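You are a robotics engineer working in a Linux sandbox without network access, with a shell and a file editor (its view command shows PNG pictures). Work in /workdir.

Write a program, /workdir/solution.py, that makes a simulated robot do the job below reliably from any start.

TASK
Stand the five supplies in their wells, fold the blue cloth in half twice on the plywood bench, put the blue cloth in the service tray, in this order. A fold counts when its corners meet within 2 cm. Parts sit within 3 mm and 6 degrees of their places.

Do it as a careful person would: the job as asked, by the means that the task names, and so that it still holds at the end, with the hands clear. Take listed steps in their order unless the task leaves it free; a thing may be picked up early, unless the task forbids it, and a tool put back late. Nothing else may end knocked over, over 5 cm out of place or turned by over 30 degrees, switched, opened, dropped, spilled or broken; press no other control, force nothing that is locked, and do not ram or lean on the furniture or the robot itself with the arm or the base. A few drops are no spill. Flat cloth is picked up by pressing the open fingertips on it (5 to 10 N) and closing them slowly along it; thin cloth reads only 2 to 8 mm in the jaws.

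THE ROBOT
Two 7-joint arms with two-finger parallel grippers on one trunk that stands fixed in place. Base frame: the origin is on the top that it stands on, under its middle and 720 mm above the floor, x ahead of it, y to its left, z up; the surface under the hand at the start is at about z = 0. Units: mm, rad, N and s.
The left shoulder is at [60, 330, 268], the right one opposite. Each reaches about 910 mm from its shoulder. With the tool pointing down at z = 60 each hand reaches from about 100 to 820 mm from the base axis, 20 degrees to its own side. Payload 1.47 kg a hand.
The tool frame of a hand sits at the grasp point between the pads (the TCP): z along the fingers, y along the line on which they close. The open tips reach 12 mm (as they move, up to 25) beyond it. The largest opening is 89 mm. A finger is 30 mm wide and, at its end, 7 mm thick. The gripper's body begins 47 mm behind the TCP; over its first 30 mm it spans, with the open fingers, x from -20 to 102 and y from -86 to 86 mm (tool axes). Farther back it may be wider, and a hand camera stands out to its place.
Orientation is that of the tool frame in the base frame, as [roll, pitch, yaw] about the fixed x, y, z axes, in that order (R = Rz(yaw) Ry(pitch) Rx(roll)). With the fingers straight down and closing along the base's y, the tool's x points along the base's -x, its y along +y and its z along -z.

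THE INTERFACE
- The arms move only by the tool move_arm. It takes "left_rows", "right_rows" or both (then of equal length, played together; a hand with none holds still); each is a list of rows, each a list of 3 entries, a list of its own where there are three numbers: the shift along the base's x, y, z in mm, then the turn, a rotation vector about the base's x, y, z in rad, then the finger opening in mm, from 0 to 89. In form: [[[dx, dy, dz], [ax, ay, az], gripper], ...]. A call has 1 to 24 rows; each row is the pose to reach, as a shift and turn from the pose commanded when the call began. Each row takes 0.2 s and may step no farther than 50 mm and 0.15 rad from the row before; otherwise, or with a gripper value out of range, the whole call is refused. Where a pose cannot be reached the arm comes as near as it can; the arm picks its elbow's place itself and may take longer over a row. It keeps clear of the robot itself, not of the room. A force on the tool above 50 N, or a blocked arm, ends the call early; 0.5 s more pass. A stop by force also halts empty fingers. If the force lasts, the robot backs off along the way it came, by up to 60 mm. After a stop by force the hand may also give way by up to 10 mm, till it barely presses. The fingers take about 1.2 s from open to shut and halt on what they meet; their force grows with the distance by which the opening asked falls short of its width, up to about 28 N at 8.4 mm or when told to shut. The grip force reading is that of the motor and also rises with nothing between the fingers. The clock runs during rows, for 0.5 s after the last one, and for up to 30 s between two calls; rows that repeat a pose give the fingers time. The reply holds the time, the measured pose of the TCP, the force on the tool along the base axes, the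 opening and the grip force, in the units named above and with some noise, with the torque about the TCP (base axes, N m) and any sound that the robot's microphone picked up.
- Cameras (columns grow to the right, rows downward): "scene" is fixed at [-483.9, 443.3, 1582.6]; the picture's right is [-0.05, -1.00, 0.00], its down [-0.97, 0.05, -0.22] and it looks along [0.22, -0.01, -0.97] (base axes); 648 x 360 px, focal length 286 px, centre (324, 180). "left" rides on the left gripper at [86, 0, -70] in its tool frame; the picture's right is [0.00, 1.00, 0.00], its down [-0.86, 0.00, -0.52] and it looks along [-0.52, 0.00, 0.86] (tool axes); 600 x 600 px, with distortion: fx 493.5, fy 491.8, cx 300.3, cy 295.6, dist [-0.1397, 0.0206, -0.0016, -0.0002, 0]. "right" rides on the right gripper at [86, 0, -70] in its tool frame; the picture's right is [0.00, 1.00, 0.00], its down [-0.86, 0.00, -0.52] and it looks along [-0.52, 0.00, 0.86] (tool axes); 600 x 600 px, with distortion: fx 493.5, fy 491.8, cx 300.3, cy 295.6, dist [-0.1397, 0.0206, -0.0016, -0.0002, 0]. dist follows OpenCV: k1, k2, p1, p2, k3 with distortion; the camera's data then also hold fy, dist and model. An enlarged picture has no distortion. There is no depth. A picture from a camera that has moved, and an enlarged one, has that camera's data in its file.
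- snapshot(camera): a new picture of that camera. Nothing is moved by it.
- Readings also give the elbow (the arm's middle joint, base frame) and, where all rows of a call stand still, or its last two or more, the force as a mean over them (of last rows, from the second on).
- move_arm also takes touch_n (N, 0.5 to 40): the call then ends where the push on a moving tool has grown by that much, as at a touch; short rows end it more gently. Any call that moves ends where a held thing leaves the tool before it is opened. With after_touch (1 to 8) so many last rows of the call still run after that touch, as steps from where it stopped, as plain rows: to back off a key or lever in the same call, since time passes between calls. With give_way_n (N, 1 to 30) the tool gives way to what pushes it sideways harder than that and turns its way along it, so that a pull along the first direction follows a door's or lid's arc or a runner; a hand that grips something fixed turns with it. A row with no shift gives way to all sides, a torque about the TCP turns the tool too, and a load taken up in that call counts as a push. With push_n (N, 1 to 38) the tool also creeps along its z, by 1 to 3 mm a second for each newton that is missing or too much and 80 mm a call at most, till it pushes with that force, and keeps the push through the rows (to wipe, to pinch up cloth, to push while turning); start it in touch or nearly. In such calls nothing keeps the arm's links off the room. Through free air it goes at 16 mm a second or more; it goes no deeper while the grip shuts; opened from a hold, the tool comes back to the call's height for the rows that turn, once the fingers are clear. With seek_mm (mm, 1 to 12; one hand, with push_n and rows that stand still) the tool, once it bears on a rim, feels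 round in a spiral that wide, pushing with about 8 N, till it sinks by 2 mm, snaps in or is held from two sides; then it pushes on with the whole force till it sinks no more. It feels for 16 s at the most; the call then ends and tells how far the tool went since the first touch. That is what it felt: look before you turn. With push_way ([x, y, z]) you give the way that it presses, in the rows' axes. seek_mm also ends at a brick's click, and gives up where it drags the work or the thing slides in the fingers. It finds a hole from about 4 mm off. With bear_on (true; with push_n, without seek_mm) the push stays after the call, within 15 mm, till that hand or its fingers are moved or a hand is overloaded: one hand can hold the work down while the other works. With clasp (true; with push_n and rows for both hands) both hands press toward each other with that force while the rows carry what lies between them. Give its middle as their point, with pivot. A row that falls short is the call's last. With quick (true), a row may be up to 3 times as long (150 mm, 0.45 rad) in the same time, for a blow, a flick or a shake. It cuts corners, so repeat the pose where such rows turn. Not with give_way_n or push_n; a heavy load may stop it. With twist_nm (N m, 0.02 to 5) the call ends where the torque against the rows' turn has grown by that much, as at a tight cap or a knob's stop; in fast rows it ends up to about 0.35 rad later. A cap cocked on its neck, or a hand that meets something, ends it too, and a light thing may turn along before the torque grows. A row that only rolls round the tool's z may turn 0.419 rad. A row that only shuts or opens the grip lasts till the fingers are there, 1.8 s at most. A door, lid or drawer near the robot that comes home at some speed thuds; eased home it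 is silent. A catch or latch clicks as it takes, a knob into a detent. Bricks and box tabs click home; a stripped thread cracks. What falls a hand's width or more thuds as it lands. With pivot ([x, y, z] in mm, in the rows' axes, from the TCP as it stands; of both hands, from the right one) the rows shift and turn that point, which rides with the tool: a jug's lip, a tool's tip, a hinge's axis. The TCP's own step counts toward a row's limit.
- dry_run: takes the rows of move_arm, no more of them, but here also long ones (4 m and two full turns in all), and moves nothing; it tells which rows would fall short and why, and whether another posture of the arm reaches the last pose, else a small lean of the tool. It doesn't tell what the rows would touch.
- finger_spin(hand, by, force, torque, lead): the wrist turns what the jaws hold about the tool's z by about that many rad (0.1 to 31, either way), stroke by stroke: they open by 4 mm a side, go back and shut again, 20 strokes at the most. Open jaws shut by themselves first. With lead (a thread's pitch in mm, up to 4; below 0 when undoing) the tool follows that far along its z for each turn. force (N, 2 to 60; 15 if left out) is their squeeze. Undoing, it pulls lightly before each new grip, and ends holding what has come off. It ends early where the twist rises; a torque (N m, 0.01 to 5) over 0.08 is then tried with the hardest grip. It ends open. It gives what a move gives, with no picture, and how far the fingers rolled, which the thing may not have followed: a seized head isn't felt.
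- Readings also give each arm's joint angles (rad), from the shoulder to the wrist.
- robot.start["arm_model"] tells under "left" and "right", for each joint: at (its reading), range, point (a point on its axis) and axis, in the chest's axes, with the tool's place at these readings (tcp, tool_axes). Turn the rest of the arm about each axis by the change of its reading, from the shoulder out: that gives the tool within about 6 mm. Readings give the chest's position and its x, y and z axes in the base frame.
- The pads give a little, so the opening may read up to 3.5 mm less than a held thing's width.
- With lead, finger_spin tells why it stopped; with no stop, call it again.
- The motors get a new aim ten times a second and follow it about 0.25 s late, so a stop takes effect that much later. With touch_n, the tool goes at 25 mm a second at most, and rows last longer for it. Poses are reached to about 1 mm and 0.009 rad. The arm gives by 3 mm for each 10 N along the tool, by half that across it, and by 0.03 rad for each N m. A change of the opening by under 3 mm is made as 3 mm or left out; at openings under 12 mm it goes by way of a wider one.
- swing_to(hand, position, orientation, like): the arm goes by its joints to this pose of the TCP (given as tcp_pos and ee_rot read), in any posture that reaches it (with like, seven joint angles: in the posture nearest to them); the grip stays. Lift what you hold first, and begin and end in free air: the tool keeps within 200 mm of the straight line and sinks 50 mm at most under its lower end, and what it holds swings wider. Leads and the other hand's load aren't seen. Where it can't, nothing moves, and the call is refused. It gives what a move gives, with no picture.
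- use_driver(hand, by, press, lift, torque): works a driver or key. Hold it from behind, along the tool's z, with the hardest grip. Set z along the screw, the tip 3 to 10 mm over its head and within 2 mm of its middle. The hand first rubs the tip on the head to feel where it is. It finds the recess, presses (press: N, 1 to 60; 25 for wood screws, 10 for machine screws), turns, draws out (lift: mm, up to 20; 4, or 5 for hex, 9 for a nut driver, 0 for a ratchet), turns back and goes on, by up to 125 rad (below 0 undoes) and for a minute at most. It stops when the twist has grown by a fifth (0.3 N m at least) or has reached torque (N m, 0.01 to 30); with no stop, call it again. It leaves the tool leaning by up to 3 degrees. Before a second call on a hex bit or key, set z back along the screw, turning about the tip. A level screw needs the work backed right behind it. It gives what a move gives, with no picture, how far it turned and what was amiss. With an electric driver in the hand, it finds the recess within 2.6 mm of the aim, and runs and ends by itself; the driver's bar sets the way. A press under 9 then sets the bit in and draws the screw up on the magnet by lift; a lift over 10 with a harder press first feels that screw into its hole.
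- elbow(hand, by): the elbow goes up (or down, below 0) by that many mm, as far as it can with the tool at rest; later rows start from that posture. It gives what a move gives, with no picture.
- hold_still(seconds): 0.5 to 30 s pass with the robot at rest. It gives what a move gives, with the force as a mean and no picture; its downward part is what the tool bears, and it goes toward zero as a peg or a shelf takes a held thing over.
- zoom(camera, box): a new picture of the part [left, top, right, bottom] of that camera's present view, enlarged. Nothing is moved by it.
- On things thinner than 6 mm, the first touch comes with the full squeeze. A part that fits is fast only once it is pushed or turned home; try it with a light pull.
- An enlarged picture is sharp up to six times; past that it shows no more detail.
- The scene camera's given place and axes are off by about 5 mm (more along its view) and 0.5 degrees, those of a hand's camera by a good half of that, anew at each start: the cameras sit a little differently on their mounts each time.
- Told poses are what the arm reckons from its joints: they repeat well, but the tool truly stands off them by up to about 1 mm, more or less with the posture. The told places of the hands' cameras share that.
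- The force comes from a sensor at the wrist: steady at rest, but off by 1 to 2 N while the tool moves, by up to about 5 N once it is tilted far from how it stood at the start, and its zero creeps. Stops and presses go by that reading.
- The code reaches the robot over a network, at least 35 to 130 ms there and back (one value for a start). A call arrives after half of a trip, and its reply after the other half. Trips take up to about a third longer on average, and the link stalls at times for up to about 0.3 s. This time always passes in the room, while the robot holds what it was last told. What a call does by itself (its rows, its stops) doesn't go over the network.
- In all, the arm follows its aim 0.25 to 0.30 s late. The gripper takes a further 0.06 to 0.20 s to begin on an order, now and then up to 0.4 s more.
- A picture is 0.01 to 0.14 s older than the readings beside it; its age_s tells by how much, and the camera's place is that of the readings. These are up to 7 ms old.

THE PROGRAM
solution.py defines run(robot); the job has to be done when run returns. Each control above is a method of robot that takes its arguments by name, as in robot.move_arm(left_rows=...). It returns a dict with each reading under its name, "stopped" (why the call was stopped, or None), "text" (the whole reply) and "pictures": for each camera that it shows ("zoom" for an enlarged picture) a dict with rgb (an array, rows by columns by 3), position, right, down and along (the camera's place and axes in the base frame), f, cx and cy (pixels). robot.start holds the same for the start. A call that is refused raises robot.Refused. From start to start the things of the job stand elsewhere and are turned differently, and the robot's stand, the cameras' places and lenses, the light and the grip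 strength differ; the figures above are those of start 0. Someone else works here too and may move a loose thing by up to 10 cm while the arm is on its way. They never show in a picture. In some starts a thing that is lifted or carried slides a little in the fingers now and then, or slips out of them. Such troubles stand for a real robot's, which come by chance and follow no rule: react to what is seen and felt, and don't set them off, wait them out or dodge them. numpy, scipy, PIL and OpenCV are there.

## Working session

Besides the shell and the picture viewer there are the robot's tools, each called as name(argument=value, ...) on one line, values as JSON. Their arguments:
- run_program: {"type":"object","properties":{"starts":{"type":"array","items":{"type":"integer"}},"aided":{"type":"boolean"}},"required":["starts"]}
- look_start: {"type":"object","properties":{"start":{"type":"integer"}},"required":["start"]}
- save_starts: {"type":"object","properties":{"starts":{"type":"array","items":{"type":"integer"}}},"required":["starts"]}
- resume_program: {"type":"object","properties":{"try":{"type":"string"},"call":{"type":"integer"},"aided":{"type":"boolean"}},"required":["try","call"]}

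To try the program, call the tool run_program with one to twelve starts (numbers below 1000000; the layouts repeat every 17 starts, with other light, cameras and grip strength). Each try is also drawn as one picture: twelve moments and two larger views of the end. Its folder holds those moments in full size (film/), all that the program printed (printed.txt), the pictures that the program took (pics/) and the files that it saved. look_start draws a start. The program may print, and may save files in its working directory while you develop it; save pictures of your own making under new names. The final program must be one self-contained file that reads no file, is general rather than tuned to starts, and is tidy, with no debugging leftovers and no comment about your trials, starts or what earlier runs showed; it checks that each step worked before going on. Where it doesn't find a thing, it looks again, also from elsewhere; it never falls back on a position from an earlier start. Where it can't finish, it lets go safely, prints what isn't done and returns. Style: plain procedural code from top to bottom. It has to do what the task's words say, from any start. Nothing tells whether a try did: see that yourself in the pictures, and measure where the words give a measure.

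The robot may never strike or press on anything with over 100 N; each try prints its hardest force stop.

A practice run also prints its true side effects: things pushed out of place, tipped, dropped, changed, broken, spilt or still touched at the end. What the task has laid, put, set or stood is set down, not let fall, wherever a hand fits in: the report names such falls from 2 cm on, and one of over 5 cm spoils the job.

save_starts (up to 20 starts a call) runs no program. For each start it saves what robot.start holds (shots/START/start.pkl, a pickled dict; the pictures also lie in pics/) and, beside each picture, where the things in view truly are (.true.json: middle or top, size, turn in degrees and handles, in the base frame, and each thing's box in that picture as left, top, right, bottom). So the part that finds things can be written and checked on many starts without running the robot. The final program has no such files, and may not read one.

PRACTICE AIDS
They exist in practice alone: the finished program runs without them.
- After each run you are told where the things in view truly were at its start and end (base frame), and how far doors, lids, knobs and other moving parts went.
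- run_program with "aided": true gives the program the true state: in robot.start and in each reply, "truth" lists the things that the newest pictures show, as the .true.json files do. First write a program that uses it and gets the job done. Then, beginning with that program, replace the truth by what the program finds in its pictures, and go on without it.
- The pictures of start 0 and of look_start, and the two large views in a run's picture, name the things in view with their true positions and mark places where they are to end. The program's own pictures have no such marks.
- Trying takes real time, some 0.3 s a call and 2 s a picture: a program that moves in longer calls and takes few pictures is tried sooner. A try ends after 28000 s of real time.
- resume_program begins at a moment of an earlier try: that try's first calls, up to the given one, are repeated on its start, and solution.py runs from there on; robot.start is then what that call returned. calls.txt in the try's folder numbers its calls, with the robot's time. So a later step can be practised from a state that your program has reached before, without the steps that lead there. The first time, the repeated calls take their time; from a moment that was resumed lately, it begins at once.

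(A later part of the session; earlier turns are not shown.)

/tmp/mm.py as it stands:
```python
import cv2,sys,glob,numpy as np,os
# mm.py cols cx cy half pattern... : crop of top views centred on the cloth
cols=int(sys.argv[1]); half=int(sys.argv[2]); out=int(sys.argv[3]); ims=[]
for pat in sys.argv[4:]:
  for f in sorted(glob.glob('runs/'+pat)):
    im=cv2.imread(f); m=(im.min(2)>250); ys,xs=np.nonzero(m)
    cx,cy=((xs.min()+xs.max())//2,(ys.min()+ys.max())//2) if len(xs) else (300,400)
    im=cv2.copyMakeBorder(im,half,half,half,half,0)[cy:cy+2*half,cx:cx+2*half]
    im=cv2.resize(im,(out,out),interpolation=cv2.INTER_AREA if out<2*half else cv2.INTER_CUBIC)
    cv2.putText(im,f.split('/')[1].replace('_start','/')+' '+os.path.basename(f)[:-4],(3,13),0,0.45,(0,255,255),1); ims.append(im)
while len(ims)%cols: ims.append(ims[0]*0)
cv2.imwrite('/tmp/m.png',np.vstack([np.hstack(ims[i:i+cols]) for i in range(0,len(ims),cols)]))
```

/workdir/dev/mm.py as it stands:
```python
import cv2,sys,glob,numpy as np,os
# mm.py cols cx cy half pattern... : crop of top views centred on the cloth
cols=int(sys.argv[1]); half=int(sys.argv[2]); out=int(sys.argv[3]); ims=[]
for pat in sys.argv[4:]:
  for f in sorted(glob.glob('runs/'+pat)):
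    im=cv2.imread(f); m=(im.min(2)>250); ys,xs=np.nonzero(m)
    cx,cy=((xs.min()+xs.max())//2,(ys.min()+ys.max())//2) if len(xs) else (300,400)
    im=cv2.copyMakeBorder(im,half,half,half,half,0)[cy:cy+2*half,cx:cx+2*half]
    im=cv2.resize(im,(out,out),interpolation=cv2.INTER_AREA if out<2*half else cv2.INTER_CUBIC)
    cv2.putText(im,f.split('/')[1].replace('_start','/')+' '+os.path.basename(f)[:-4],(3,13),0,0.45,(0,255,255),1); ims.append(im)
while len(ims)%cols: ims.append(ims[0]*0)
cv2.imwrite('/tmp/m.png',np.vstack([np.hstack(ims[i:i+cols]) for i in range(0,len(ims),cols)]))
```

run_program(starts=[112,113,114,115,116,117,118,119,120,121,122,123], aided=true)

```text
start 112: the program ran to its end; ended at 627 s after 246 calls; force stops 0; side effects: screen cloth is still touched; picture: runs/116_start112/film.png
truly, at the start (base frame, mm): contact spray can middle [208.0, 76.0, 62.0], turned 38.0 degrees; flux bottle middle [143.0, 117.0, 47.0], turned -117.0 degrees; solder tube middle [121.0, -48.0, 12.0], turned 123.0 degrees; paste jar middle [297.0, 72.0, 36.0], turned -89.0 degrees; blue cloth middle [633.0, -511.0, 19.0], its own corners [[647.0, -644.0, 1.0], [702.0, -546.0, 2.0], [656.0, -405.0, 1.0], [554.0, -566.0, 1.0]], 27% lying open; plywood bench top [134.0, -219.0, 0.0], turned 135.0 degrees; service tray top [371.0, -153.0, 4.0], turned 135.0 degrees; service tray middle [346.0, -177.0, 15.0], turned 135.0 degrees; supplies mat middle [210.0, 62.0, 6.0], turned 123.0 degrees
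truly, at the end (base frame, mm): solder tube middle [121.0, -48.0, 12.0], turned 123.0 degrees; paste jar middle [297.0, 72.0, 36.0], turned -89.0 degrees; blue cloth middle [569.0, -423.0, 12.0], its own corners [[627.0, -584.0, 1.0], [532.0, -308.0, 1.0], [600.0, -524.0, 5.0], [439.0, -346.0, 9.0]], 29% lying open; plywood bench top [134.0, -219.0, 0.0], turned 135.0 degrees; service tray top [371.0, -153.0, 4.0], turned 135.0 degrees; service tray middle [346.0, -177.0, 15.0], turned 135.0 degrees
late

start 113: the program ran to its end; ended at 342 s after 165 calls; force stops 0; side effects: none; picture: runs/116_start113/film.png
truly, at the start (base frame, mm): contact spray can middle [71.0, -66.0, 19.0], turned -42.0 degrees; flux bottle middle [118.0, 129.0, 47.0], turned -110.0 degrees; paste jar middle [223.0, 145.0, 36.0], turned 16.0 degrees; blue cloth middle [559.0, -481.0, 20.0], its own corners [[606.0, -585.0, 5.0], [625.0, -489.0, 1.0], [538.0, -397.0, 1.0], [461.0, -554.0, 1.0]], 21% lying open; plywood bench top [99.0, -184.0, 0.0], turned 135.0 degrees; service tray top [335.0, -117.0, 4.0], turned 135.0 degrees; service tray middle [311.0, -141.0, 15.0], turned 135.0 degrees
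truly, at the end (base frame, mm): contact spray can middle [71.0, -66.0, 19.0], turned -42.0 degrees; flux bottle middle [118.0, 129.0, 47.0], turned -110.0 degrees; glue tube middle [190.0, 49.0, 42.0], turned -32.0 degrees; paste jar middle [223.0, 145.0, 36.0], turned 16.0 degrees; blue cloth middle [341.0, -105.0, 8.0], its own corners [[455.0, -104.0, 5.0], [438.0, -94.0, 20.0], [453.0, -93.0, 11.0], [454.0, -96.0, 11.0]], 26% lying open; plywood bench top [99.0, -184.0, 0.0], turned 135.0 degrees; service tray top [335.0, -117.0, 4.0], turned 135.0 degrees; service tray middle [311.0, -141.0, 15.0], turned 135.0 degrees; supplies mat middle [145.0, 99.0, 6.0], turned 138.0 degrees
stowed True

start 114: the program ran to its end; ended at 608 s after 256 calls; force stops 0; side effects: screen cloth is still touched; picture: runs/116_start114/film.png
truly, at the start (base frame, mm): contact spray can middle [378.0, 98.0, 19.0], turned 134.0 degrees; flux bottle middle [201.0, 159.0, 47.0], turned 61.0 degrees; paste jar middle [191.0, 27.0, 36.0], turned -174.0 degrees; blue cloth middle [538.0, -599.0, 20.0], its own corners [[578.0, -715.0, 1.0], [611.0, -613.0, 1.0], [508.0, -500.0, 1.0], [458.0, -667.0, 22.0]], 24% lying open; service tray top [370.0, -153.0, 4.0], turned 135.0 degrees; service tray middle [346.0, -177.0, 15.0], turned 135.0 degrees; supplies mat middle [211.0, 40.0, 6.0], turned 134.0 degrees
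truly, at the end (base frame, mm): contact spray can middle [378.0, 98.0, 19.0], turned 134.0 degrees; paste jar middle [191.0, 27.0, 36.0], turned -174.0 degrees; blue cloth middle [608.0, -373.0, 40.0], its own corners [[699.0, -503.0, 141.0], [482.0, -282.0, 150.0], [576.0, -173.0, 1.0], [806.0, -408.0, 1.0]], 53% lying open; service tray middle [346.0, -177.0, 15.0], turned 135.0 degrees
late

start 115: the program ran to its end; ended at 360 s after 165 calls; force stops 0; side effects: none; picture: runs/116_start115/film.png
truly, at the start (base frame, mm): contact spray can middle [101.0, 124.0, 62.0], turned 129.0 degrees; flux bottle middle [318.0, 120.0, 16.0], turned 134.0 degrees; solder tube middle [179.0, -13.0, 47.0], turned -146.0 degrees; paste jar middle [223.0, 130.0, 36.0], turned 120.0 degrees; blue cloth middle [591.0, -548.0, 19.0], its own corners [[650.0, -647.0, 12.0], [660.0, -549.0, 1.0], [571.0, -490.0, 1.0], [485.0, -640.0, 1.0]], 23% lying open; plywood bench top [99.0, -184.0, 0.0], turned 135.0 degrees; service tray top [335.0, -117.0, 4.0], turned 135.0 degrees; service tray middle [311.0, -141.0, 15.0], turned 135.0 degrees
truly, at the end (base frame, mm): contact spray can middle [101.0, 124.0, 62.0], turned 129.0 degrees; flux bottle middle [318.0, 120.0, 16.0], turned 134.0 degrees; solder tube middle [179.0, -13.0, 47.0], turned -146.0 degrees; glue tube middle [150.0, 64.0, 42.0], turned -146.0 degrees; paste jar middle [223.0, 130.0, 36.0], turned 120.0 degrees; blue cloth middle [334.0, -121.0, 8.0], its own corners [[443.0, -139.0, 6.0], [438.0, -130.0, 17.0], [444.0, -127.0, 9.0], [447.0, -126.0, 7.0]], 26% lying open; plywood bench top [99.0, -184.0, 0.0], turned 135.0 degrees; service tray top [335.0, -117.0, 4.0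], turned 135.0 degrees; service tray middle [311.0, -141.0, 15.0], turned 135.0 degrees; supplies mat middle [160.0, 68.0, 6.0], turned 134.0 degrees
stowed True

start 116: the program ran to its end; ended at 349 s after 162 calls; force stops 0; side effects: none; picture: runs/116_start116/film.png
truly, at the start (base frame, mm): contact spray can middle [157.0, 104.0, 62.0], turned -57.0 degrees; flux bottle middle [98.0, 209.0, 16.0], turned 49.0 degrees; solder tube middle [200.0, 25.0, 47.0], turned -42.0 degrees; glue tube middle [56.0, 154.0, 10.0], turned -132.0 degrees; paste jar middle [220.0, 148.0, 36.0], turned 100.0 degrees; blue cloth middle [617.0, -517.0, 19.0], its own corners [[632.0, -637.0, 8.0], [692.0, -576.0, 1.0], [607.0, -435.0, 1.0], [550.0, -588.0, 10.0]], 22% lying open; plywood bench top [99.0, -184.0, 0.0], turned 135.0 degrees; service tray top [335.0, -117.0, 4.0], turned 135.0 degrees; service tray middle [311.0, -141.0, 15.0], turned 135.0 degrees
truly, at the end (base frame, mm): contact spray can middle [157.0, 104.0, 62.0], turned -57.0 degrees; flux bottle middle [98.0, 209.0, 16.0], turned 49.0 degrees; solder tube middle [200.0, 25.0, 47.0], turned -42.0 degrees; glue tube middle [56.0, 154.0, 10.0], turned -132.0 degrees; paste jar middle [220.0, 148.0, 36.0], turned 100.0 degrees; blue cloth middle [333.0, -122.0, 8.0], its own corners [[441.0, -145.0, 5.0], [433.0, -131.0, 16.0], [445.0, -129.0, 10.0], [444.0, -129.0, 7.0]], 26% lying open; plywood bench top [99.0, -184.0, 0.0], turned 135.0 degrees; service tray top [335.0, -117.0, 4.0], turned 135.0 degrees; service tray middle [311.0, -141.0, 15.0], turned 135.0 degrees; supplies mat middle [169.0, 67.0, 6.0], turned 139.0 degrees
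stowed True

start 117: the program ran to its end; ended at 329 s after 158 calls; force stops 0; side effects: none; picture: runs/116_start117/film.png
truly, at the start (base frame, mm): contact spray can middle [216.0, 65.0, 62.0], turned -113.0 degrees; flux bottle middle [114.0, 159.0, 47.0], turned 14.0 degrees; solder tube middle [125.0, 67.0, 47.0], turned 105.0 degrees; glue tube middle [171.0, 123.0, 42.0], turned 141.0 degrees; paste jar middle [237.0, 149.0, 36.0], turned 62.0 degrees; blue cloth middle [558.0, -431.0, 22.0], its own corners [[617.0, -528.0, 10.0], [620.0, -424.0, 1.0], [548.0, -343.0, 1.0], [523.0, -533.0, 2.0]], 20% lying open; plywood bench top [134.0, -149.0, 0.0], turned 135.0 degrees; service tray top [371.0, -82.0, 4.0], turned 135.0 degrees; service tray middle [346.0, -106.0, 15.0], turned 135.0 degrees; supplies mat middle [197.0, 119.0, 6.0], turned 135.0 degrees
truly, at the end (base frame, mm): contact spray can middle [216.0, 65.0, 62.0], turned -113.0 degrees; solder tube middle [125.0, 67.0, 47.0], turned 105.0 degrees; glue tube middle [171.0, 123.0, 42.0], turned 141.0 degrees; paste jar middle [237.0, 149.0, 36.0], turned 62.0 degrees; blue cloth middle [369.0, -70.0, 10.0], its own corners [[481.0, -82.0, 5.0], [470.0, -65.0, 15.0], [476.0, -66.0, 10.0], [486.0, -73.0, 7.0]], 24% lying open; plywood bench top [134.0, -149.0, 0.0], turned 135.0 degrees; service tray top [370.0, -82.0, 4.0], turned 135.0 degrees; service tray middle [346.0, -106.0, 15.0], turned 135.0 degrees; supplies mat middle [197.0, 119.0, 6.0], turned 135.0 degrees
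stowed True

start 118: the program ran to its end; ended at 681 s after 267 calls; force stops 0; side effects: screen cloth is still touched; picture: runs/116_start118/film.png
truly, at the start (base frame, mm): contact spray can middle [105.0, 81.0, 62.0], turned 27.0 degrees; flux bottle middle [42.0, 166.0, 16.0], turned -135.0 degrees; paste jar middle [122.0, -2.0, 36.0], turned 180.0 degrees; blue cloth middle [528.0, -562.0, 21.0], its own corners [[617.0, -645.0, 7.0], [604.0, -563.0, 1.0], [470.0, -484.0, 1.0], [511.0, -646.0, 1.0]], 21% lying open; plywood bench top [99.0, -184.0, 0.0], turned 135.0 degrees; service tray top [335.0, -117.0, 4.0], turned 135.0 degrees; service tray middle [311.0, -141.0, 15.0], turned 135.0 degrees; supplies mat middle [170.0, 71.0, 6.0], turned 135.0 degrees
truly, at the end (base frame, mm): contact spray can middle [105.0, 81.0, 62.0], turned 27.0 degrees; flux bottle middle [42.0, 166.0, 16.0], turned -135.0 degrees; paste jar middle [122.0, -2.0, 36.0], turned 180.0 degrees; blue cloth middle [629.0, -319.0, 6.0], its own corners [[593.0, -91.0, 20.0], [522.0, -387.0, 25.0], [772.0, -510.0, 1.0], [484.0, -346.0, 3.0]], 42% lying open; plywood bench top [99.0, -184.0, 0.0], turned 135.0 degrees; service tray top [335.0, -117.0, 4.0], turned 135.0 degrees; service tray middle [311.0, -141.0, 15.0], turned 135.0 degrees
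late

start 119: the program ran to its end; ended at 394 s after 179 calls; force stops 0; side effects: none; picture: runs/116_start119/film.png
truly, at the start (base frame, mm): contact spray can middle [162.0, -55.0, 62.0], turned 104.0 degrees; flux bottle middle [249.0, 13.0, 47.0], turned -58.0 degrees; solder tube middle [131.0, 18.0, 47.0], turned -116.0 degrees; glue tube middle [242.0, 77.0, 42.0], turned 148.0 degrees; paste jar middle [175.0, 136.0, 36.0], turned -151.0 degrees; blue cloth middle [616.0, -557.0, 20.0], its own corners [[680.0, -662.0, 4.0], [686.0, -559.0, 2.0], [576.0, -476.0, 1.0], [577.0, -641.0, 5.0]], 24% lying open; plywood bench top [134.0, -219.0, 0.0], turned 135.0 degrees; service tray top [370.0, -153.0, 4.0], turned 135.0 degrees; service tray middle [346.0, -177.0, 15.0], turned 135.0 degrees; supplies mat middle [203.0, 25.0, 6.0], turned 136.0 degrees
truly, at the end (base frame, mm): contact spray can middle [162.0, -55.0, 62.0], turned 104.0 degrees; flux bottle middle [249.0, 13.0, 47.0], turned -58.0 degrees; solder tube middle [131.0, 18.0, 47.0], turned -116.0 degrees; glue tube middle [242.0, 77.0, 42.0], turned 148.0 degrees; blue cloth middle [362.0, -149.0, 9.0], its own corners [[476.0, -161.0, 5.0], [462.0, -139.0, 10.0], [465.0, -145.0, 10.0], [479.0, -154.0, 5.0]], 26% lying open; plywood bench top [134.0, -219.0, 0.0], turned 135.0 degrees; service tray top [370.0, -153.0, 4.0], turned 135.0 degrees; service tray middle [346.0, -177.0, 15.0], turned 135.0 degrees; supplies mat middle [203.0, 25.0, 6.0], turned 136.0 degrees
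stowed True

start 120: the program ran to its end; ended at 625 s after 273 calls; force stops 0; side effects: screen cloth is still touched; picture: runs/116_start120/film.png
truly, at the start (base frame, mm): contact spray can middle [99.0, 173.0, 62.0], turned 23.0 degrees; flux bottle middle [139.0, 110.0, 47.0], turned 151.0 degrees; glue tube middle [10.0, 170.0, 10.0], turned 43.0 degrees; paste jar middle [194.0, 144.0, 36.0], turned -33.0 degrees; blue cloth middle [483.0, -496.0, 21.0], its own corners [[532.0, -598.0, 8.0], [553.0, -506.0, 1.0], [461.0, -428.0, 1.0], [420.0, -587.0, 9.0]], 22% lying open; plywood bench top [64.0, -149.0, 0.0], turned 135.0 degrees; service tray top [300.0, -82.0, 4.0], turned 135.0 degrees; service tray middle [276.0, -106.0, 15.0], turned 135.0 degrees; supplies mat middle [134.0, 106.0, 6.0], turned 135.0 degrees
truly, at the end (base frame, mm): blue cloth middle [615.0, -363.0, 4.0], its own corners [[642.0, -516.0, 2.0], [414.0, -344.0, 1.0], [637.0, -134.0, 1.0], [832.0, -391.0, 11.0]], 81% lying open; plywood bench top [64.0, -149.0, 0.0], turned 135.0 degrees; service tray top [300.0, -82.0, 4.0], turned 135.0 degrees; service tray middle [276.0, -106.0, 15.0], turned 135.0 degrees
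late

start 121: the program ran to its end; ended at 603 s after 254 calls; force stops 0; side effects: screen cloth is still touched; picture: runs/116_start121/film.png
truly, at the start (base frame, mm): contact spray can middle [147.0, -28.0, 62.0], turned -109.0 degrees; flux bottle middle [65.0, 171.0, 16.0], turned 45.0 degrees; solder tube middle [249.0, 184.0, 12.0], turned -36.0 degrees; glue tube middle [120.0, 214.0, 10.0], turned 40.0 degrees; paste jar middle [124.0, 49.0, 36.0], turned 52.0 degrees; blue cloth middle [532.0, -486.0, 24.0], its own corners [[607.0, -559.0, 3.0], [600.0, -480.0, 1.0], [505.0, -403.0, 2.0], [486.0, -577.0, 1.0]], 19% lying open; plywood bench top [99.0, -184.0, 0.0], turned 135.0 degrees; service tray top [335.0, -117.0, 4.0], turned 135.0 degrees; service tray middle [311.0, -141.0, 15.0], turned 135.0 degrees; supplies mat middle [170.0, 71.0, 6.0], turned 135.0 degrees
truly, at the end (base frame, mm): contact spray can middle [147.0, -28.0, 62.0], turned -109.0 degrees; flux bottle middle [65.0, 171.0, 16.0], turned 45.0 degrees; solder tube middle [249.0, 184.0, 12.0], turned -36.0 degrees; paste jar middle [124.0, 49.0, 36.0], turned 52.0 degrees; blue cloth middle [614.0, -335.0, 7.0], its own corners [[390.0, -348.0, 14.0], [633.0, -542.0, 13.0], [824.0, -337.0, 37.0], [577.0, -130.0, 31.0]], 80% lying open; plywood bench top [99.0, -184.0, 0.0], turned 135.0 degrees; service tray top [335.0, -117.0, 4.0], turned 135.0 degrees; service tray middle [311.0, -141.0, 15.0], turned 135.0 degrees
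late

start 122: the program ran to its end; ended at 617 s after 256 calls; force stops 0; side effects: screen cloth is still touched; picture: runs/116_start122/film.png
truly, at the start (base frame, mm): contact spray can middle [182.0, -20.0, 62.0], turned 41.0 degrees; flux bottle middle [325.0, 113.0, 16.0], turned 134.0 degrees; solder tube middle [167.0, 37.0, 47.0], turned -2.0 degrees; paste jar middle [181.0, 157.0, 36.0], turned 10.0 degrees; blue cloth middle [650.0, -525.0, 22.0], its own corners [[656.0, -648.0, 17.0], [724.0, -587.0, 17.0], [642.0, -451.0, 2.0], [537.0, -532.0, 1.0]], 21% lying open; service tray top [370.0, -153.0, 4.0], turned 135.0 degrees; service tray middle [346.0, -177.0, 15.0], turned 135.0 degrees; supplies mat middle [184.0, 44.0, 6.0], turned 134.0 degrees
truly, at the end (base frame, mm): contact spray can middle [182.0, -20.0, 62.0], turned 41.0 degrees; flux bottle middle [325.0, 113.0, 16.0], turned 134.0 degrees; solder tube middle [167.0, 37.0, 47.0], turned -2.0 degrees; paste jar middle [181.0, 157.0, 36.0], turned 10.0 degrees; blue cloth middle [628.0, -431.0, 6.0], its own corners [[620.0, -554.0, 1.0], [422.0, -368.0, 12.0], [634.0, -600.0, 9.0], [850.0, -371.0, 1.0]], 49% lying open; plywood bench top [134.0, -219.0, 0.0], turned 135.0 degrees; service tray top [370.0, -153.0, 4.0], turned 135.0 degrees; service tray middle [346.0, -177.0, 15.0], turned 135.0 degrees
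late

start 123: the program ran to its end; ended at 369 s after 167 calls; force stops 0; side effects: none; picture: runs/116_start123/film.png
truly, at the start (base frame, mm): contact spray can middle [235.0, 30.0, 62.0], turned 41.0 degrees; flux bottle middle [128.0, -6.0, 47.0], turned 164.0 degrees; glue tube middle [131.0, -85.0, 10.0], turned 129.0 degrees; paste jar middle [188.0, 87.0, 36.0], turned 138.0 degrees; blue cloth middle [640.0, -556.0, 21.0], its own corners [[640.0, -674.0, 1.0], [713.0, -604.0, 1.0], [637.0, -485.0, 1.0], [590.0, -624.0, 6.0]], 21% lying open; plywood bench top [134.0, -219.0, 0.0], turned 135.0 degrees; service tray top [370.0, -153.0, 4.0], turned 135.0 degrees; service tray middle [346.0, -177.0, 15.0], turned 135.0 degrees; supplies mat middle [176.0, 69.0, 6.0], turned 131.0 degrees
truly, at the end (base frame, mm): contact spray can middle [235.0, 30.0, 62.0], turned 41.0 degrees; flux bottle middle [128.0, -6.0, 47.0], turned 164.0 degrees; solder tube middle [314.0, 61.0, 47.0], turned -116.0 degrees; glue tube middle [131.0, -85.0, 10.0], turned 129.0 degrees; paste jar middle [188.0, 87.0, 36.0], turned 138.0 degrees; blue cloth middle [368.0, -154.0, 8.0], its own corners [[477.0, -170.0, 6.0], [470.0, -165.0, 13.0], [481.0, -164.0, 7.0], [480.0, -160.0, 7.0]], 26% lying open; plywood bench top [134.0, -219.0, 0.0], turned 135.0 degrees; service tray top [370.0, -153.0, 4.0], turned 135.0 degrees; service tray middle [346.0, -177.0, 15.0], turned 135.0 degrees; supplies mat middle [176.0, 69.0, 6.0], turned 131.0 degrees
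stowed True
```

```bash
cd /workdir; python3 dev/errs2.py '116_*'; for f in runs/116_*; do echo "$f: $(grep -E 'note spread|CLOTH (bench|wide|trail|folded|ahead|bare)' $f/log.txt | sed -E 's/ *note spread\?/ ?/; s/ *CLOTH ([a-z]+) ([0-9]+) .*/\1@\2/' | tr '\n' ' ' | cut -c1-1300)"; done
```

```text
116_start112
116_start113
    210 folded L( 14,-12, 16) R(  4,-17,  3)  24  sides [333 167 340 163.] [3,3,2,1] 56
    225 rawstr L( 16,-12, 16) R(  6,-16,  3)  26  sides [167 339 164 333.] [1,2,2,5] 56
    244 strip  L( 14,-18, 12) R(  4,-15,  2)  26  sides [156 339 163 326.] [1,3,1,5] 54  misfit 7.0  pinche 3.6 3.2
    281 rawsqu TL(-24,-11, 21) BL( -1,  1,  6) BR(  1, -1,  6) TR(  5,-11,  1) max  35 flat  29  sides [172 168 166 170.] [4,2,3,5] 28
    300 square TL(-14, -5, 15) BL( -1,  1,  4) BR(  1, -1,  4) TR(  4,-12,  1) max  24 flat  19  sides [169 168 169 169.] [4,1,3,4] 28  misfit 6.3  sides [169 168 169 170.] [4,2,3,5] 28  corner 4.0
    342 tray   TL(-10,-12, 20) BL( -2,  1, 11) BR(  2, -1, 11) TR(  8, -5,  5) max  25 flat  20  in tra  [178 173 169 174.] [7,2,13,3]
116_start114
    258 folded L(  5,  4, 13) R( -5, -4,  5)  14  sides [334 162 341 165.] [2,4,0,1] 56
    274 rawstr L(  5,  5, 11) R( -4, -5,  5)  13  sides [161 339 166 334.] [5,1,1,3] 55
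    296 strip  L(  6,  7,  1) R( -5, -5,  5)   9  sides [162 337 166 335.] [5,1,1,3] 55  misfit 6.8  pinche 4.2 3.0  pinche 4.2 3.4
    346 rawsqu TL(  3, -4,  7) BL( -3,  0,  5) BR(  3, -0,  5) TR( 15,-30,  8) max  35 flat  35  sides [186 172 164 174.] [18,0,2,2] 2
    370 square TL(  0, -4,  4) BL( -3, -1,  3) BR(  3,  1,  1) TR( 15,-28,  7) max  34 flat  33  sides [184 172 166 172.] [18,0,2,1] 2  misfit 20.4
116_start115
    216 folded L( 13, -3,  2) R(-10,  0,  4)  13  sides [334 165 340 165.] [1,2,2,2] 56
    231 rawstr L( 13, -2,  3) R( -9, -1,  3)  13  sides [164 340 167 331.] [3,1,5,1] 55
    255 strip  L( 14,  3,  3) R( -8, -1,  3)  15  sides [152 338 166 325.] [0,1,2,1] 54  misfit 3.5  pinche 3.2 4.4
    295 rawsqu TL( -4, -6, 18) BL( -1, -2,  5) BR(  1,  2,  3) TR(  9, -8,  2) max  21 flat  13  sides [172 172 167 170.] [6,1,2,1] 29
    319 square TL( -2, -8, 12) BL( -1, -1,  4) BR(  1,  1,  2) TR(  8,-11,  2) max  14 flat  14  sides [170 174 169 168.] [7,2,2,0] 29  misfit 9.2  sides [170 172 169 169.] [7,1,2,0] 29  corner 4.0
    360 tray   TL( -2, -8, 17) BL( -0, -2,  9) BR(  0,  2,  7) TR(  8,-10,  6) max  15 flat  14  in tra  [178 173 161 173.] [9,2,3,1]
116_start116
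    205 folded L( 27,-22, 19) R( -5, -5,  8)  40  sides [333 166 338 153.] [2,2,2,1] 54
    222 rawstr L( 28,-22, 19) R( -4, -3,  8)  40  sides [166 338 158 331.] [1,2,1,1] 55
    245 strip  L( 20, -3, 10) R( -8,  1,  7)  23  sides [162 336 159 332.] [3,2,2,3] 54  misfit 5.1  pinche 3.8 3.1
    284 rawsqu TL(-10,-19, 27) BL(  0,  1,  6) BR(  0, -1,  3) TR(  9,-15,  1) max  32 flat  22  sides [173 173 168 174.] [5,0,2,6] 29
    306 square TL( -5,-10, 11) BL(  0,  0,  4) BR(  0, -0,  2) TR(  7,-16,  1) max  18 flat  17  sides [170 174 170 171.] [7,0,3,3] 28  misfit 8.9  sides [171 172 169 171.] [7,0,2,3] 28  corner 3.8
    348 tray   TL( -6,-10, 16) BL(  0,  0, 10) BR( -0, -0,  7) TR( 10,-13,  5) max  19 flat  17  in tra  [178 172 166 176.] [10,2,1,3]
116_start117
    192 folded L(  2, -4, 14) R( -7, -7,  1)  15  sides [338 166 338 164.] [2,5,1,1] 56
    207 rawstr L(  2, -3, 14) R( -5, -6,  1)  14  sides [167 339 167 335.] [4,0,1,1] 56
    225 strip  L(  0, -4,  4) R( -6, -6,  1)   9  sides [161 337 166 331.] [3,1,1,2] 55  misfit 5.2  pinche 3.3 3.5
    263 rawsqu TL(-11, -2,  9) BL( -6, -1,  4) BR(  6,  1,  1) TR(  8,-12,  1) max  23 flat  21  sides [177 165 165 169.] [2,4,4,4] 28
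    286 square TL(-11, -5,  9) BL( -6, -3,  4) BR(  6,  3,  1) TR(  8,-12,  1) max  22 flat  20  sides [173 164 168 166.] [2,3,4,3] 28  misfit 5.8  sides [174 163 168 167.] [2,2,4,3] 28  corner 3.5
    329 tray   TL(-11, -6, 15) BL( -6, -2, 10) BR(  6,  2,  7) TR( 10, -8,  5) max  23 flat  20  in tra  [183 168 157 165.] [5,2,9,4]
116_start118
116_start119
    254 folded L( 11, -8, 11) R( -7, -5, -2)  17  sides [333 167 338 164.] [1,4,1,2] 55
    269 rawstr L( 12, -7, 11) R( -5, -5, -3)  18  sides [165 339 166 332.] [3,1,1,1] 55
    292 strip  L( 12,-15, 10) R( -5, -5, -2)  22  sides [153 335 165 329.] [2,0,1,1] 54  misfit 3.7  pinche 3.1 4.3
    329 rawsqu TL(-25,-11, 19) BL( -7, -3, 12) BR(  7,  3,  1) TR(  9, -9,  1) max  39 flat  35  sides [181 162 165 171.] [3,4,3,3] 29
    352 square TL(-12,  1,  7) BL( -8, -4,  7) BR(  8,  4,  1) TR( 10, -8,  1) max  26 flat  25  sides [179 163 166 169.] [3,4,2,4] 28  misfit 11.1  sides [180 162 166 169.] [4,4,2,4] 29  corner 5.2
    394 tray   TL(-14, -1, 10) BL( -8, -3, 10) BR(  8,  3,  5) TR( 11, -4,  5) max  26 flat  25  in tra  [185 166 157 173.] [5,3,7,3]
116_start120
    345 folded L(  8, -1,  8) R( -2, -9,  4)  11  sides [335 165 341 168.] [1,2,2,1] 56
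    360 rawstr L(  8,  0,  7) R( -2, -9,  4)  11  sides [165 341 168 335.] [2,2,9,3] 56
    381 strip  L( 12, -3, 12) R( -2, -8,  5)  17  sides [159 337 167 328.] [1,2,1,2] 55  misfit 4.1  pinche 2.8 2.8  pinche 2.8 9.6
    429 rawsqu TL( 88,-50, 12) BL( 16,-19, 30) BR(-16, 19,  2) TR(140,-56,  8) max 174 flat 174  sides [238 217 173 241.] [83,33,6,3] 
116_start121
    321 folded L( 24,-16,  4) R( -4, -2,  2)  29  sides [333 169 339 143.] [0,3,1,1] 54
    336 rawstr L( 27,-12,  4) R( -4, -2,  2)  30  sides [168 339 153 332.] [3,1,0,1] 54
    360 strip  L( 23,-15,  4) R( -3, -2,  2)  28  sides [161 336 151 326.] [2,2,0,1] 53  misfit 3.8  pinche 6.5 4.3
    400 rawsqu TL(-21, -9, 18) BL(-13,  1,  5) BR( 13, -1,  4) TR( 20,-12,  1) max  45 flat  41  sides [200 178 164 166.] [6,25,1,2] 3
116_start122
    231 folded L(  3, -3,  1) R(-14,  1, 13)  19  sides [336 164 338 155.] [1,3,1,0] 55
    246 rawstr L(  3, -3,  1) R(-14, -1, 13)  19  sides [165 338 155 335.] [2,0,1,0] 55
    275 strip  L( 13, -7, 18) R(-15,  3, 16)  23  sides [159 336 155 333.] [5,2,1,1] 54  misfit 7.1  pinche 4.0 3.2
    313 rawsqu TL(120,-66, 21) BL( 24, -2,  9) BR(-24,  2,  2) TR(126,-58,  1) max 162 flat 162  sides [242 241 162 224.] [58,63,2,3] 
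116_start123
    222 folded L( 19, -5,  4) R( -9, -5,  3)  20  sides [333 164 337 158.] [1,2,1,1] 55
    238 rawstr L( 18, -5,  4) R( -7, -4,  3)  19  sides [165 334 160 333.] [2,2,5,2] 55
    257 strip  L( 12, -2,  2) R( -7, -4,  3)  12  sides [157 333 158 330.] [1,2,1,2] 54  misfit 3.8  pinche 4.0 4.0
    308 rawsqu TL( -5, -8,  9) BL(  1, -0,  3) BR( -1,  0,  2) TR(  6,-10,  1) max  14 flat  13  sides [170 172 172 168.] [4,1,1,5] 28
    327 square TL( -6, -8,  9) BL(  2, -0,  2) BR( -2,  0,  1) TR(  6,-10,  1) max  15 flat  13  sides [166 170 173 165.] [4,1,1,5] 28  misfit 6.6  sides [166 170 172 166.] [3,0,1,4] 28  corner 4.0
    369 tray   TL( -5, -9, 13) BL(  2, -1,  7) BR( -2,  1,  7) TR(  3, -8,  6) max  12 flat  11  in tra  [172 171 166 172.] [3,1,3,5]
runs/116_start112: bench@43  ? 173 0.61 0.25 0.53 0.24 0.23 12 74 trail@76 trail@78 wide@112  ? 392 -0.3 0.45 0.95 -0.0 -0.0 13 2 wide@149  ? 253 0.17 0.43 0 0.21 0.16 133 17 wide@194 bench@202  ? 287 -0.09 0.83 1.0 0.03 0.01 6 2 trail@237 trail@239 wide@272  ? 398 -0.28 0.4 0.31 -0.35 0.01 3 1 bench@314  ? 167 -0.4 0.17 0.45 0.0 -0.33 34 29 trail@341 wide@399  ? 293 0.69 0.36 0.07 -0.0 -0.0 84 113 wide@435  ? 221 0.37 0.44 0.22 0.28 0.11 77 10 wide@469 bench@476  ? 292 0.42 0.47 0.17 0.19 0.1 117 13 bench@528  ? 146 0.48 0.17 0.52 -0.01 0.05 24 36 trail@556 wide@591  ? 197 -0.17 0.23 0.66 0.0 -0.0 19 17 
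runs/116_start113: bench@42  ? 164 0.79 0.19 0.39 0.47 0.43 20 76 trail@75 trail@77 wide@109  ? 332 0.43 0.45 0.11 -0.0 -0.0 24 219 wide@162  ? 329 -0.02 0.84 0.92 -0.04 0.06 10 0 bench@170  ? 329 -0.02 0.87 0.92 -0.04 0.06 10 0 bare@187 bare@187 ahead@197 ahead@197 folded@210 
runs/116_start114: bench@43  ? 193 -0.38 0.22 0.6 -0.2 -0.3 23 0 trail@71 trail@73 wide@108  ? 320 0.41 0.44 0.18 0.0 0.0 13 200 wide@205  ? 332 0.1 0.9 0.99 0.01 0.03 1 1 bench@213  ? 330 0.09 0.94 0.99 -0.02 0.04 1 1 bare@232 bare@232 ahead@243 ahead@243 folded@258 bench@373  ? 184 -0.05 0.26 0.95 -0.03 0.09 1 15 bench@467  ? 147 -0.11 0.2 0.78 0.18 -0.13 29 3 trail@503 wide@537  ? 179 0.48 0.34 0.12 -0.09 -0.21 23 94 wide@574  ? 334 0.08 0.85 0.82 -0.09 0.13 9 4 bench@582  ? 334 0.08 0.87 0.83 -0.01 0.13 9 4 bare@599 bare@599 
runs/116_start115: bench@43  ? 157 0.78 0.22 0.64 0.14 -0.06 36 16 trail@76 trail@78 wide@113  ? 411 -0.33 0.39 0.28 -0.41 0.01 9 1 wide@167  ? 330 -0.08 0.86 0.89 -0.03 0.04 2 1 bench@176  ? 330 -0.08 0.89 0.89 -0.0 0.05 2 1 bare@191 bare@191 ahead@202 ahead@202 folded@216 
runs/116_start116: bench@43  ? 192 -0.39 0.22 0.5 -0.3 -0.34 16 13 trail@75 wide@104  ? 374 -0.26 0.41 0.57 -0.37 -0.1 4 6 wide@156  ? 329 -0.25 0.74 0.77 -0.17 0.03 8 1 bench@163  ? 329 -0.26 0.78 0.81 -0.12 0.03 7 1 bare@180 bare@180 ahead@191 ahead@191 folded@205 
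runs/116_start117: bench@42  ? 205 -0.39 0.19 0.43 0.28 0.38 1 38 trail@74 trail@76 wide@108  ? 414 -0.28 0.44 0.71 -0.4 0.02 1 2 wide@144  ? 331 -0.02 0.92 0.99 0.0 0.03 0 0 bench@151  ? 331 -0.02 0.94 0.99 0.01 0.02 1 1 bare@167 bare@167 ahead@177 ahead@177 folded@192 
runs/116_start118: bench@43  ? 201 -0.42 0.2 0.25 0.09 0.51 27 7 trail@77 trail@80 wide@117  ? 410 -0.29 0.36 0.2 0.0 0.0 8 5 bench@181  ? 438 -0.4 0.43 0.49 -0.0 -0.0 3 1 bench@215  ? 128 0.69 0.15 0.47 0.0 0.0 27 37 trail@246 trail@248 wide@283  ? 403 -0.32 0.2 0.34 -0.31 0.0 4 1 wide@319  ? 402 -0.3 0.22 0.73 -0.3 -0.07 12 26 wide@352 bench@361  ? 449 -0.29 0.25 0.05 0.0 -0.0 25 57 bench@413  ? 144 -0.64 0.14 0.35 -0.0 -0.0 59 48 trail@440 wide@477  ? 298 0.37 0.38 0.17 0.0 0.0 7 189 bench@519  ? 179 0.0 0.19 0.77 0.36 0.17 7 10 trail@559 trail@561 wide@596  ? 403 -0.33 0.28 0.28 -0.23 0.25 7 0 
runs/116_start119: bench@42  ? 189 0.65 0.22 0.53 -0.15 0.07 15 52 trail@74 trail@76 wide@114  ? 338 0.19 0.49 0.16 -0.24 -0.26 12 146 wide@171  ? 412 0.61 0.48 0.92 -0.06 0.17 6 9 wide@202 bench@210  ? 328 -0.1 0.88 0.95 -0.04 0.02 10 1 bare@227 bare@227 ahead@238 ahead@238 folded@254 
runs/116_start120: bench@43  ? 161 0.01 0.21 0.71 -0.17 -0.32 13 34 trail@73 trail@75 trail@77 wide@111  ? 369 -0.02 0.47 0.26 -0.39 -0.23 6 101 wide@161  ? 293 -0.02 0.81 0.98 -0.01 0.03 2 0 bench@169  ? 293 -0.02 0.85 1.0 0.08 0.03 3 1 trail@202 trail@204 wide@240  ? 334 0.35 0.47 0.07 0.0 0.0 7 213 wide@294  ? 333 -0.05 0.86 0.64 -0.09 0.08 2 2 bench@301  ? 333 -0.05 0.88 0.63 -0.11 0.08 2 2 bare@318 bare@318 ahead@329 ahead@329 folded@345 bench@432  ? 236 0.06 0.32 0 -0.07 0.19 35 79 bench@476  ? 175 -0.86 0.21 0.48 -0.45 -0.39 70 12 trail@507 wide@541  ? 312 -0.22 0.36 0.71 0.0 0.0 4 37 wide@592  ? 283 -0.28 0.62 0.44 -0.05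 -0.09 0 33 
runs/116_start121: bench@44  ? 181 -0.2 0.17 0.67 -0.15 -0.03 12 33 trail@72 wide@109  ? 239 0.27 0.46 0.29 -0.15 -0.26 10 107 bench@154  ? 159 -0.58 0.18 0.88 -0.18 -0.04 14 5 trail@178 wide@209  ? 297 -0.27 0.43 0.58 -0.0 -0.0 9 2 wide@245  ? 331 0.03 0.83 0.94 -0.02 0.07 15 1 bench@254  ? 330 0.03 0.88 0.94 -0.05 0.07 15 0 bench@279  ? 327 0.04 0.9 0.9 -0.04 0.06 2 0 bare@295 bare@295 ahead@307 ahead@307 folded@321 bench@402  ? 201 -0.11 0.27 0.85 -0.17 0.04 25 7 bench@476  ? 161 -0.49 0.19 0.5 0.23 0.26 26 60 trail@503 wide@537  ? 303 0.13 0.42 0.2 -0.23 -0.2 7 116 wide@576  ? 334 0.15 0.86 0.9 -0.02 0.14 1 4 bench@586  ? 334 0.15 0.89 0.9 -0.03 0.14 1 4 
runs/116_start122: bench@44  ? 209 -0.05 0.2 0.38 -0.21 0.11 58 65 trail@77 trail@79 wide@112  ? 420 -0.3 0.38 0.37 0.0 0.0 8 3 wide@151  ? 333 -0.0 0.85 0.83 -0.02 0.07 23 1 bench@161  ? 332 -0.0 0.91 0.84 0.02 0.07 23 1 bench@188  ? 325 -0.0 0.95 0.92 0.03 0.05 2 0 bare@204 bare@204 ahead@216 ahead@216 folded@231 bench@316  ? 244 -0.04 0.32 0.15 -0.42 -0.11 70 49 bench@351  ? 158 -0.69 0.2 0.61 0.22 -0.17 17 1 trail@380 wide@414  ? 280 -0.12 0.31 0.84 -0.15 0.05 3 18 wide@446  ? 285 -0.1 0.41 0.76 -0.06 -0.18 2 24 wide@482 bench@490  ? 301 0.26 0.63 0.5 0.2 -0.01 1 3 trail@542 trail@544 wide@578  ? 297 0.25 0.47 0.25 -0.31 -0.5 8 91 
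runs/116_start123: bench@42  ? 191 -0.55 0.19 0.74 -0.59 -0.26 30 3 trail@74 wide@109  ? 315 0.48 0.45 0.16 0.0 0.0 29 190 wide@146  ? 333 0.04 0.89 0.87 -0.04 0.07 24 2 bench@156  ? 333 0.04 0.91 0.87 0.0 0.08 23 2 bench@180  ? 325 0.04 0.94 0.9 0.04 0.06 2 1 bare@196 bare@196 ahead@208 ahead@208 folded@222 
```

```bash
cd /workdir; python3 dev/mm.py 5 200 400 '116_*/K*_strip.png'; cp /tmp/m.png /tmp/m1.png; python3 dev/mm.py 5 200 400 '116_*/K*_folded.png'; cp /tmp/m.png /tmp/m2.png; python3 dev/ridge.py '116_*'; python3 dev/ridge.py '115_*'
```

```text
  116_start112 in  -99 ridge  -22 diff   77 lean 30 w 2.3  s346 <392 0.45 g13,2> s248 <253 0.43 g133,17> s218
  116_start112 in  -93 ridge  -46 diff   47 lean 28 w 3.0  s339 <398 0.4 g3,1>
  116_start112 in -118 ridge  182 diff  300 lean 52 w 1.9  s332 <293 0.36 g84,113> s231 <221 0.44 g77,10> s229
  116_start112 in  -72 ridge  -62 diff   10 lean 34 w 1.9  s155 <197 0.23 g19,17> s240
  116_start113 in -108 ridge -128 diff  -20 lean 24 w 2.8  s370 <332 0.45 g24,219> s268 <329 0.84 g10,0>
  116_start114 in  -76 ridge -150 diff  -74 lean 26 w 2.7  s368 <320 0.44 g13,200> s264 <332 0.9 g1,1>
  116_start114 in  -86 ridge  -64 diff   22 lean 26 w 2.3  s236 <179 0.34 g23,94> s255 <334 0.85 g9,4>
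  116_start115 in  -86 ridge  -65 diff   21 lean 16 w 2.8  s360 <411 0.39 g9,1> s262 <330 0.86 g2,1>
  116_start116 in  -92 ridge  -57 diff   35 lean 36 w 2.8  s327 <374 0.41 g4,6> s252 <329 0.74 g8,1>
  116_start117 in  -93 ridge -116 diff  -23 lean 36 w 2.0  s362 <414 0.44 g1,2> s268 <331 0.92 g0,0>
  116_start118 in  -92 ridge -125 diff  -33 lean 32 w 2.8  s356 <410 0.36 g8,5>
  116_start118 in  -79 ridge  -79 diff   -0 lean  0 w 3.5  s364 <403 0.2 g4,1> s347 <402 0.22 g12,26> s383
  116_start118 in  -98 ridge -101 diff   -3 lean  0 w 3.8  s327 <298 0.38 g7,189>
  116_start118 in  -82 ridge  -83 diff   -1 lean  0 w 2.8  s379 <403 0.28 g7,0> s379
  116_start119 in  -99 ridge -173 diff  -74 lean 36 w 2.4  s363 <338 0.49 g12,146> s264 <412 0.48 g6,9> s250
  116_start120 in  -81 ridge  -60 diff   21 lean 24 w 2.8  s398 <369 0.47 g6,101> s233 <293 0.81 g2,0>
  116_start120 in -107 ridge -120 diff  -13 lean 18 w 3.1  s376 <334 0.47 g7,213> s223 <333 0.86 g2,2>
  116_start120 in -111 ridge -111 diff   -0 lean 24 w 2.8  s261 <312 0.36 g4,37> s255 <283 0.62 g0,33> s260
  116_start121 in -105 ridge -126 diff  -21 lean 24 w 2.9  s320 <239 0.46 g10,107>
  116_start121 in  -37 ridge   -4 diff   33 lean  0 w 2.9  s235 <297 0.43 g9,2> s237 <331 0.83 g15,1>
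  116_start121 in  -81 ridge  -81 diff    0 lean  0 w 2.9  s327 <303 0.42 g7,116> s262 <334 0.86 g1,4>
  116_start122 in -100 ridge  -38 diff   62 lean 22 w 2.8  s359 <420 0.38 g8,3> s262 <333 0.85 g23,1>
  116_start122 in  -61 ridge  -63 diff   -2 lean 22 w 3.2  s233 <280 0.31 g3,18> s247 <285 0.41 g2,24> s246
  116_start122 in  -78 ridge  -68 diff   10 lean 22 w 2.4  s378 <297 0.47 g8,91> s267
  116_start123 in -106 ridge -142 diff  -36 lean 26 w 2.5  s327 <315 0.45 g29,190> s258 <333 0.89 g24,2>
  115_start100 in  -82 ridge  -56 diff   26 lean 20 w 2.0  s382 <431 0.44 g6,1> s264 <330 0.87 g2,0>
  115_start101 in -102 ridge -122 diff  -20 lean 36 w 3.2  s366 <409 0.39 g6,1> s264 <331 0.9 g26,1>
  115_start102 in  -84 ridge  -25 diff   59 lean 32 w 2.5  s365 <338 0.47 g6,205> s264 <334 0.89 g1,1>
  115_start103 in  -74 ridge  -63 diff   11 lean 34 w 1.6 
  115_start103 in  -74 ridge  -64 diff   10 lean 36 w 2.4  s379 <288 0.46 g3,146> s257 <291 0.79 g2,1>
  115_start103 in -113 ridge -146 diff  -33 lean 34 w 3.6  s391 <303 0.48 g11,120> s270 <336 0.85 g2,2>
  115_start104 in  -63 ridge  -53 diff   10 lean 30 w 3.2  s327 <317 0.42 g36,33> s269 <331 0.61 g10,1> s254
  115_start104 in -109 ridge -141 diff  -32 lean 34 w 8.4  s355 <399 0.41 g10,1> s263 <334 0.8 g5,2>
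  115_start105 in -103 ridge -149 diff  -46 lean 32 w 3.2  s333 <377 0.38 g22,5> s274 <333 0.76 g2,2>
  115_start106 in  -95 ridge -157 diff  -62 lean 34 w 2.0 
  115_start106 in -108 ridge   12 diff  120 lean 10 w 2.9  s161 <176 0.25 g9,42> s205 <342 0.71 g60,4> s208
  115_start106 in  -82 ridge  -47 diff   35 lean 32 w 2.9  s371 <400 0.4 g7,11> s248 <331 0.76 g37,1> s255
  115_start106 in  -79 ridge  -44 diff   35 lean 24 w 2.9  s375 <425 0.42 g21,2> s257 <332 0.81 g5,4>
  115_start107 in  -92 ridge -115 diff  -23 lean 32 w 2.0  s337 <308 0.43 g20,191> s251 <248 0.49 g113,2> s229
  115_start108 in  -81 ridge  -49 diff   32 lean 32 w 2.4  s369 <335 0.44 g6,213> s253 <333 0.88 g0,0>
  115_start109 in  -78 ridge  -76 diff    2 lean  0 w 2.8  s371 <417 0.4 g10,1> s258 <333 0.9 g10,0>
  115_start110 in  -58 ridge  -58 diff   -0 lean  4 w 4.1  s386 <337 0.42 g8,194> s246 <333 0.78 g2,1>
  115_start110 in -109 ridge  -47 diff   62 lean 26 w 2.9  s284 <338 0.68 g9,45> s255 <328 0.61 g5,47> s243
  115_start110 in  -86 ridge  -27 diff   59 lean 36 w 1.9  s348 <393 0.4 g13,5> s261 <198 0.56 g1,16> s238
  115_start111 in  -90 ridge  -43 diff   47 lean 34 w 2.8  s337 <155 0.44 g18,89> s273 <331 0.88 g10,1>
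```

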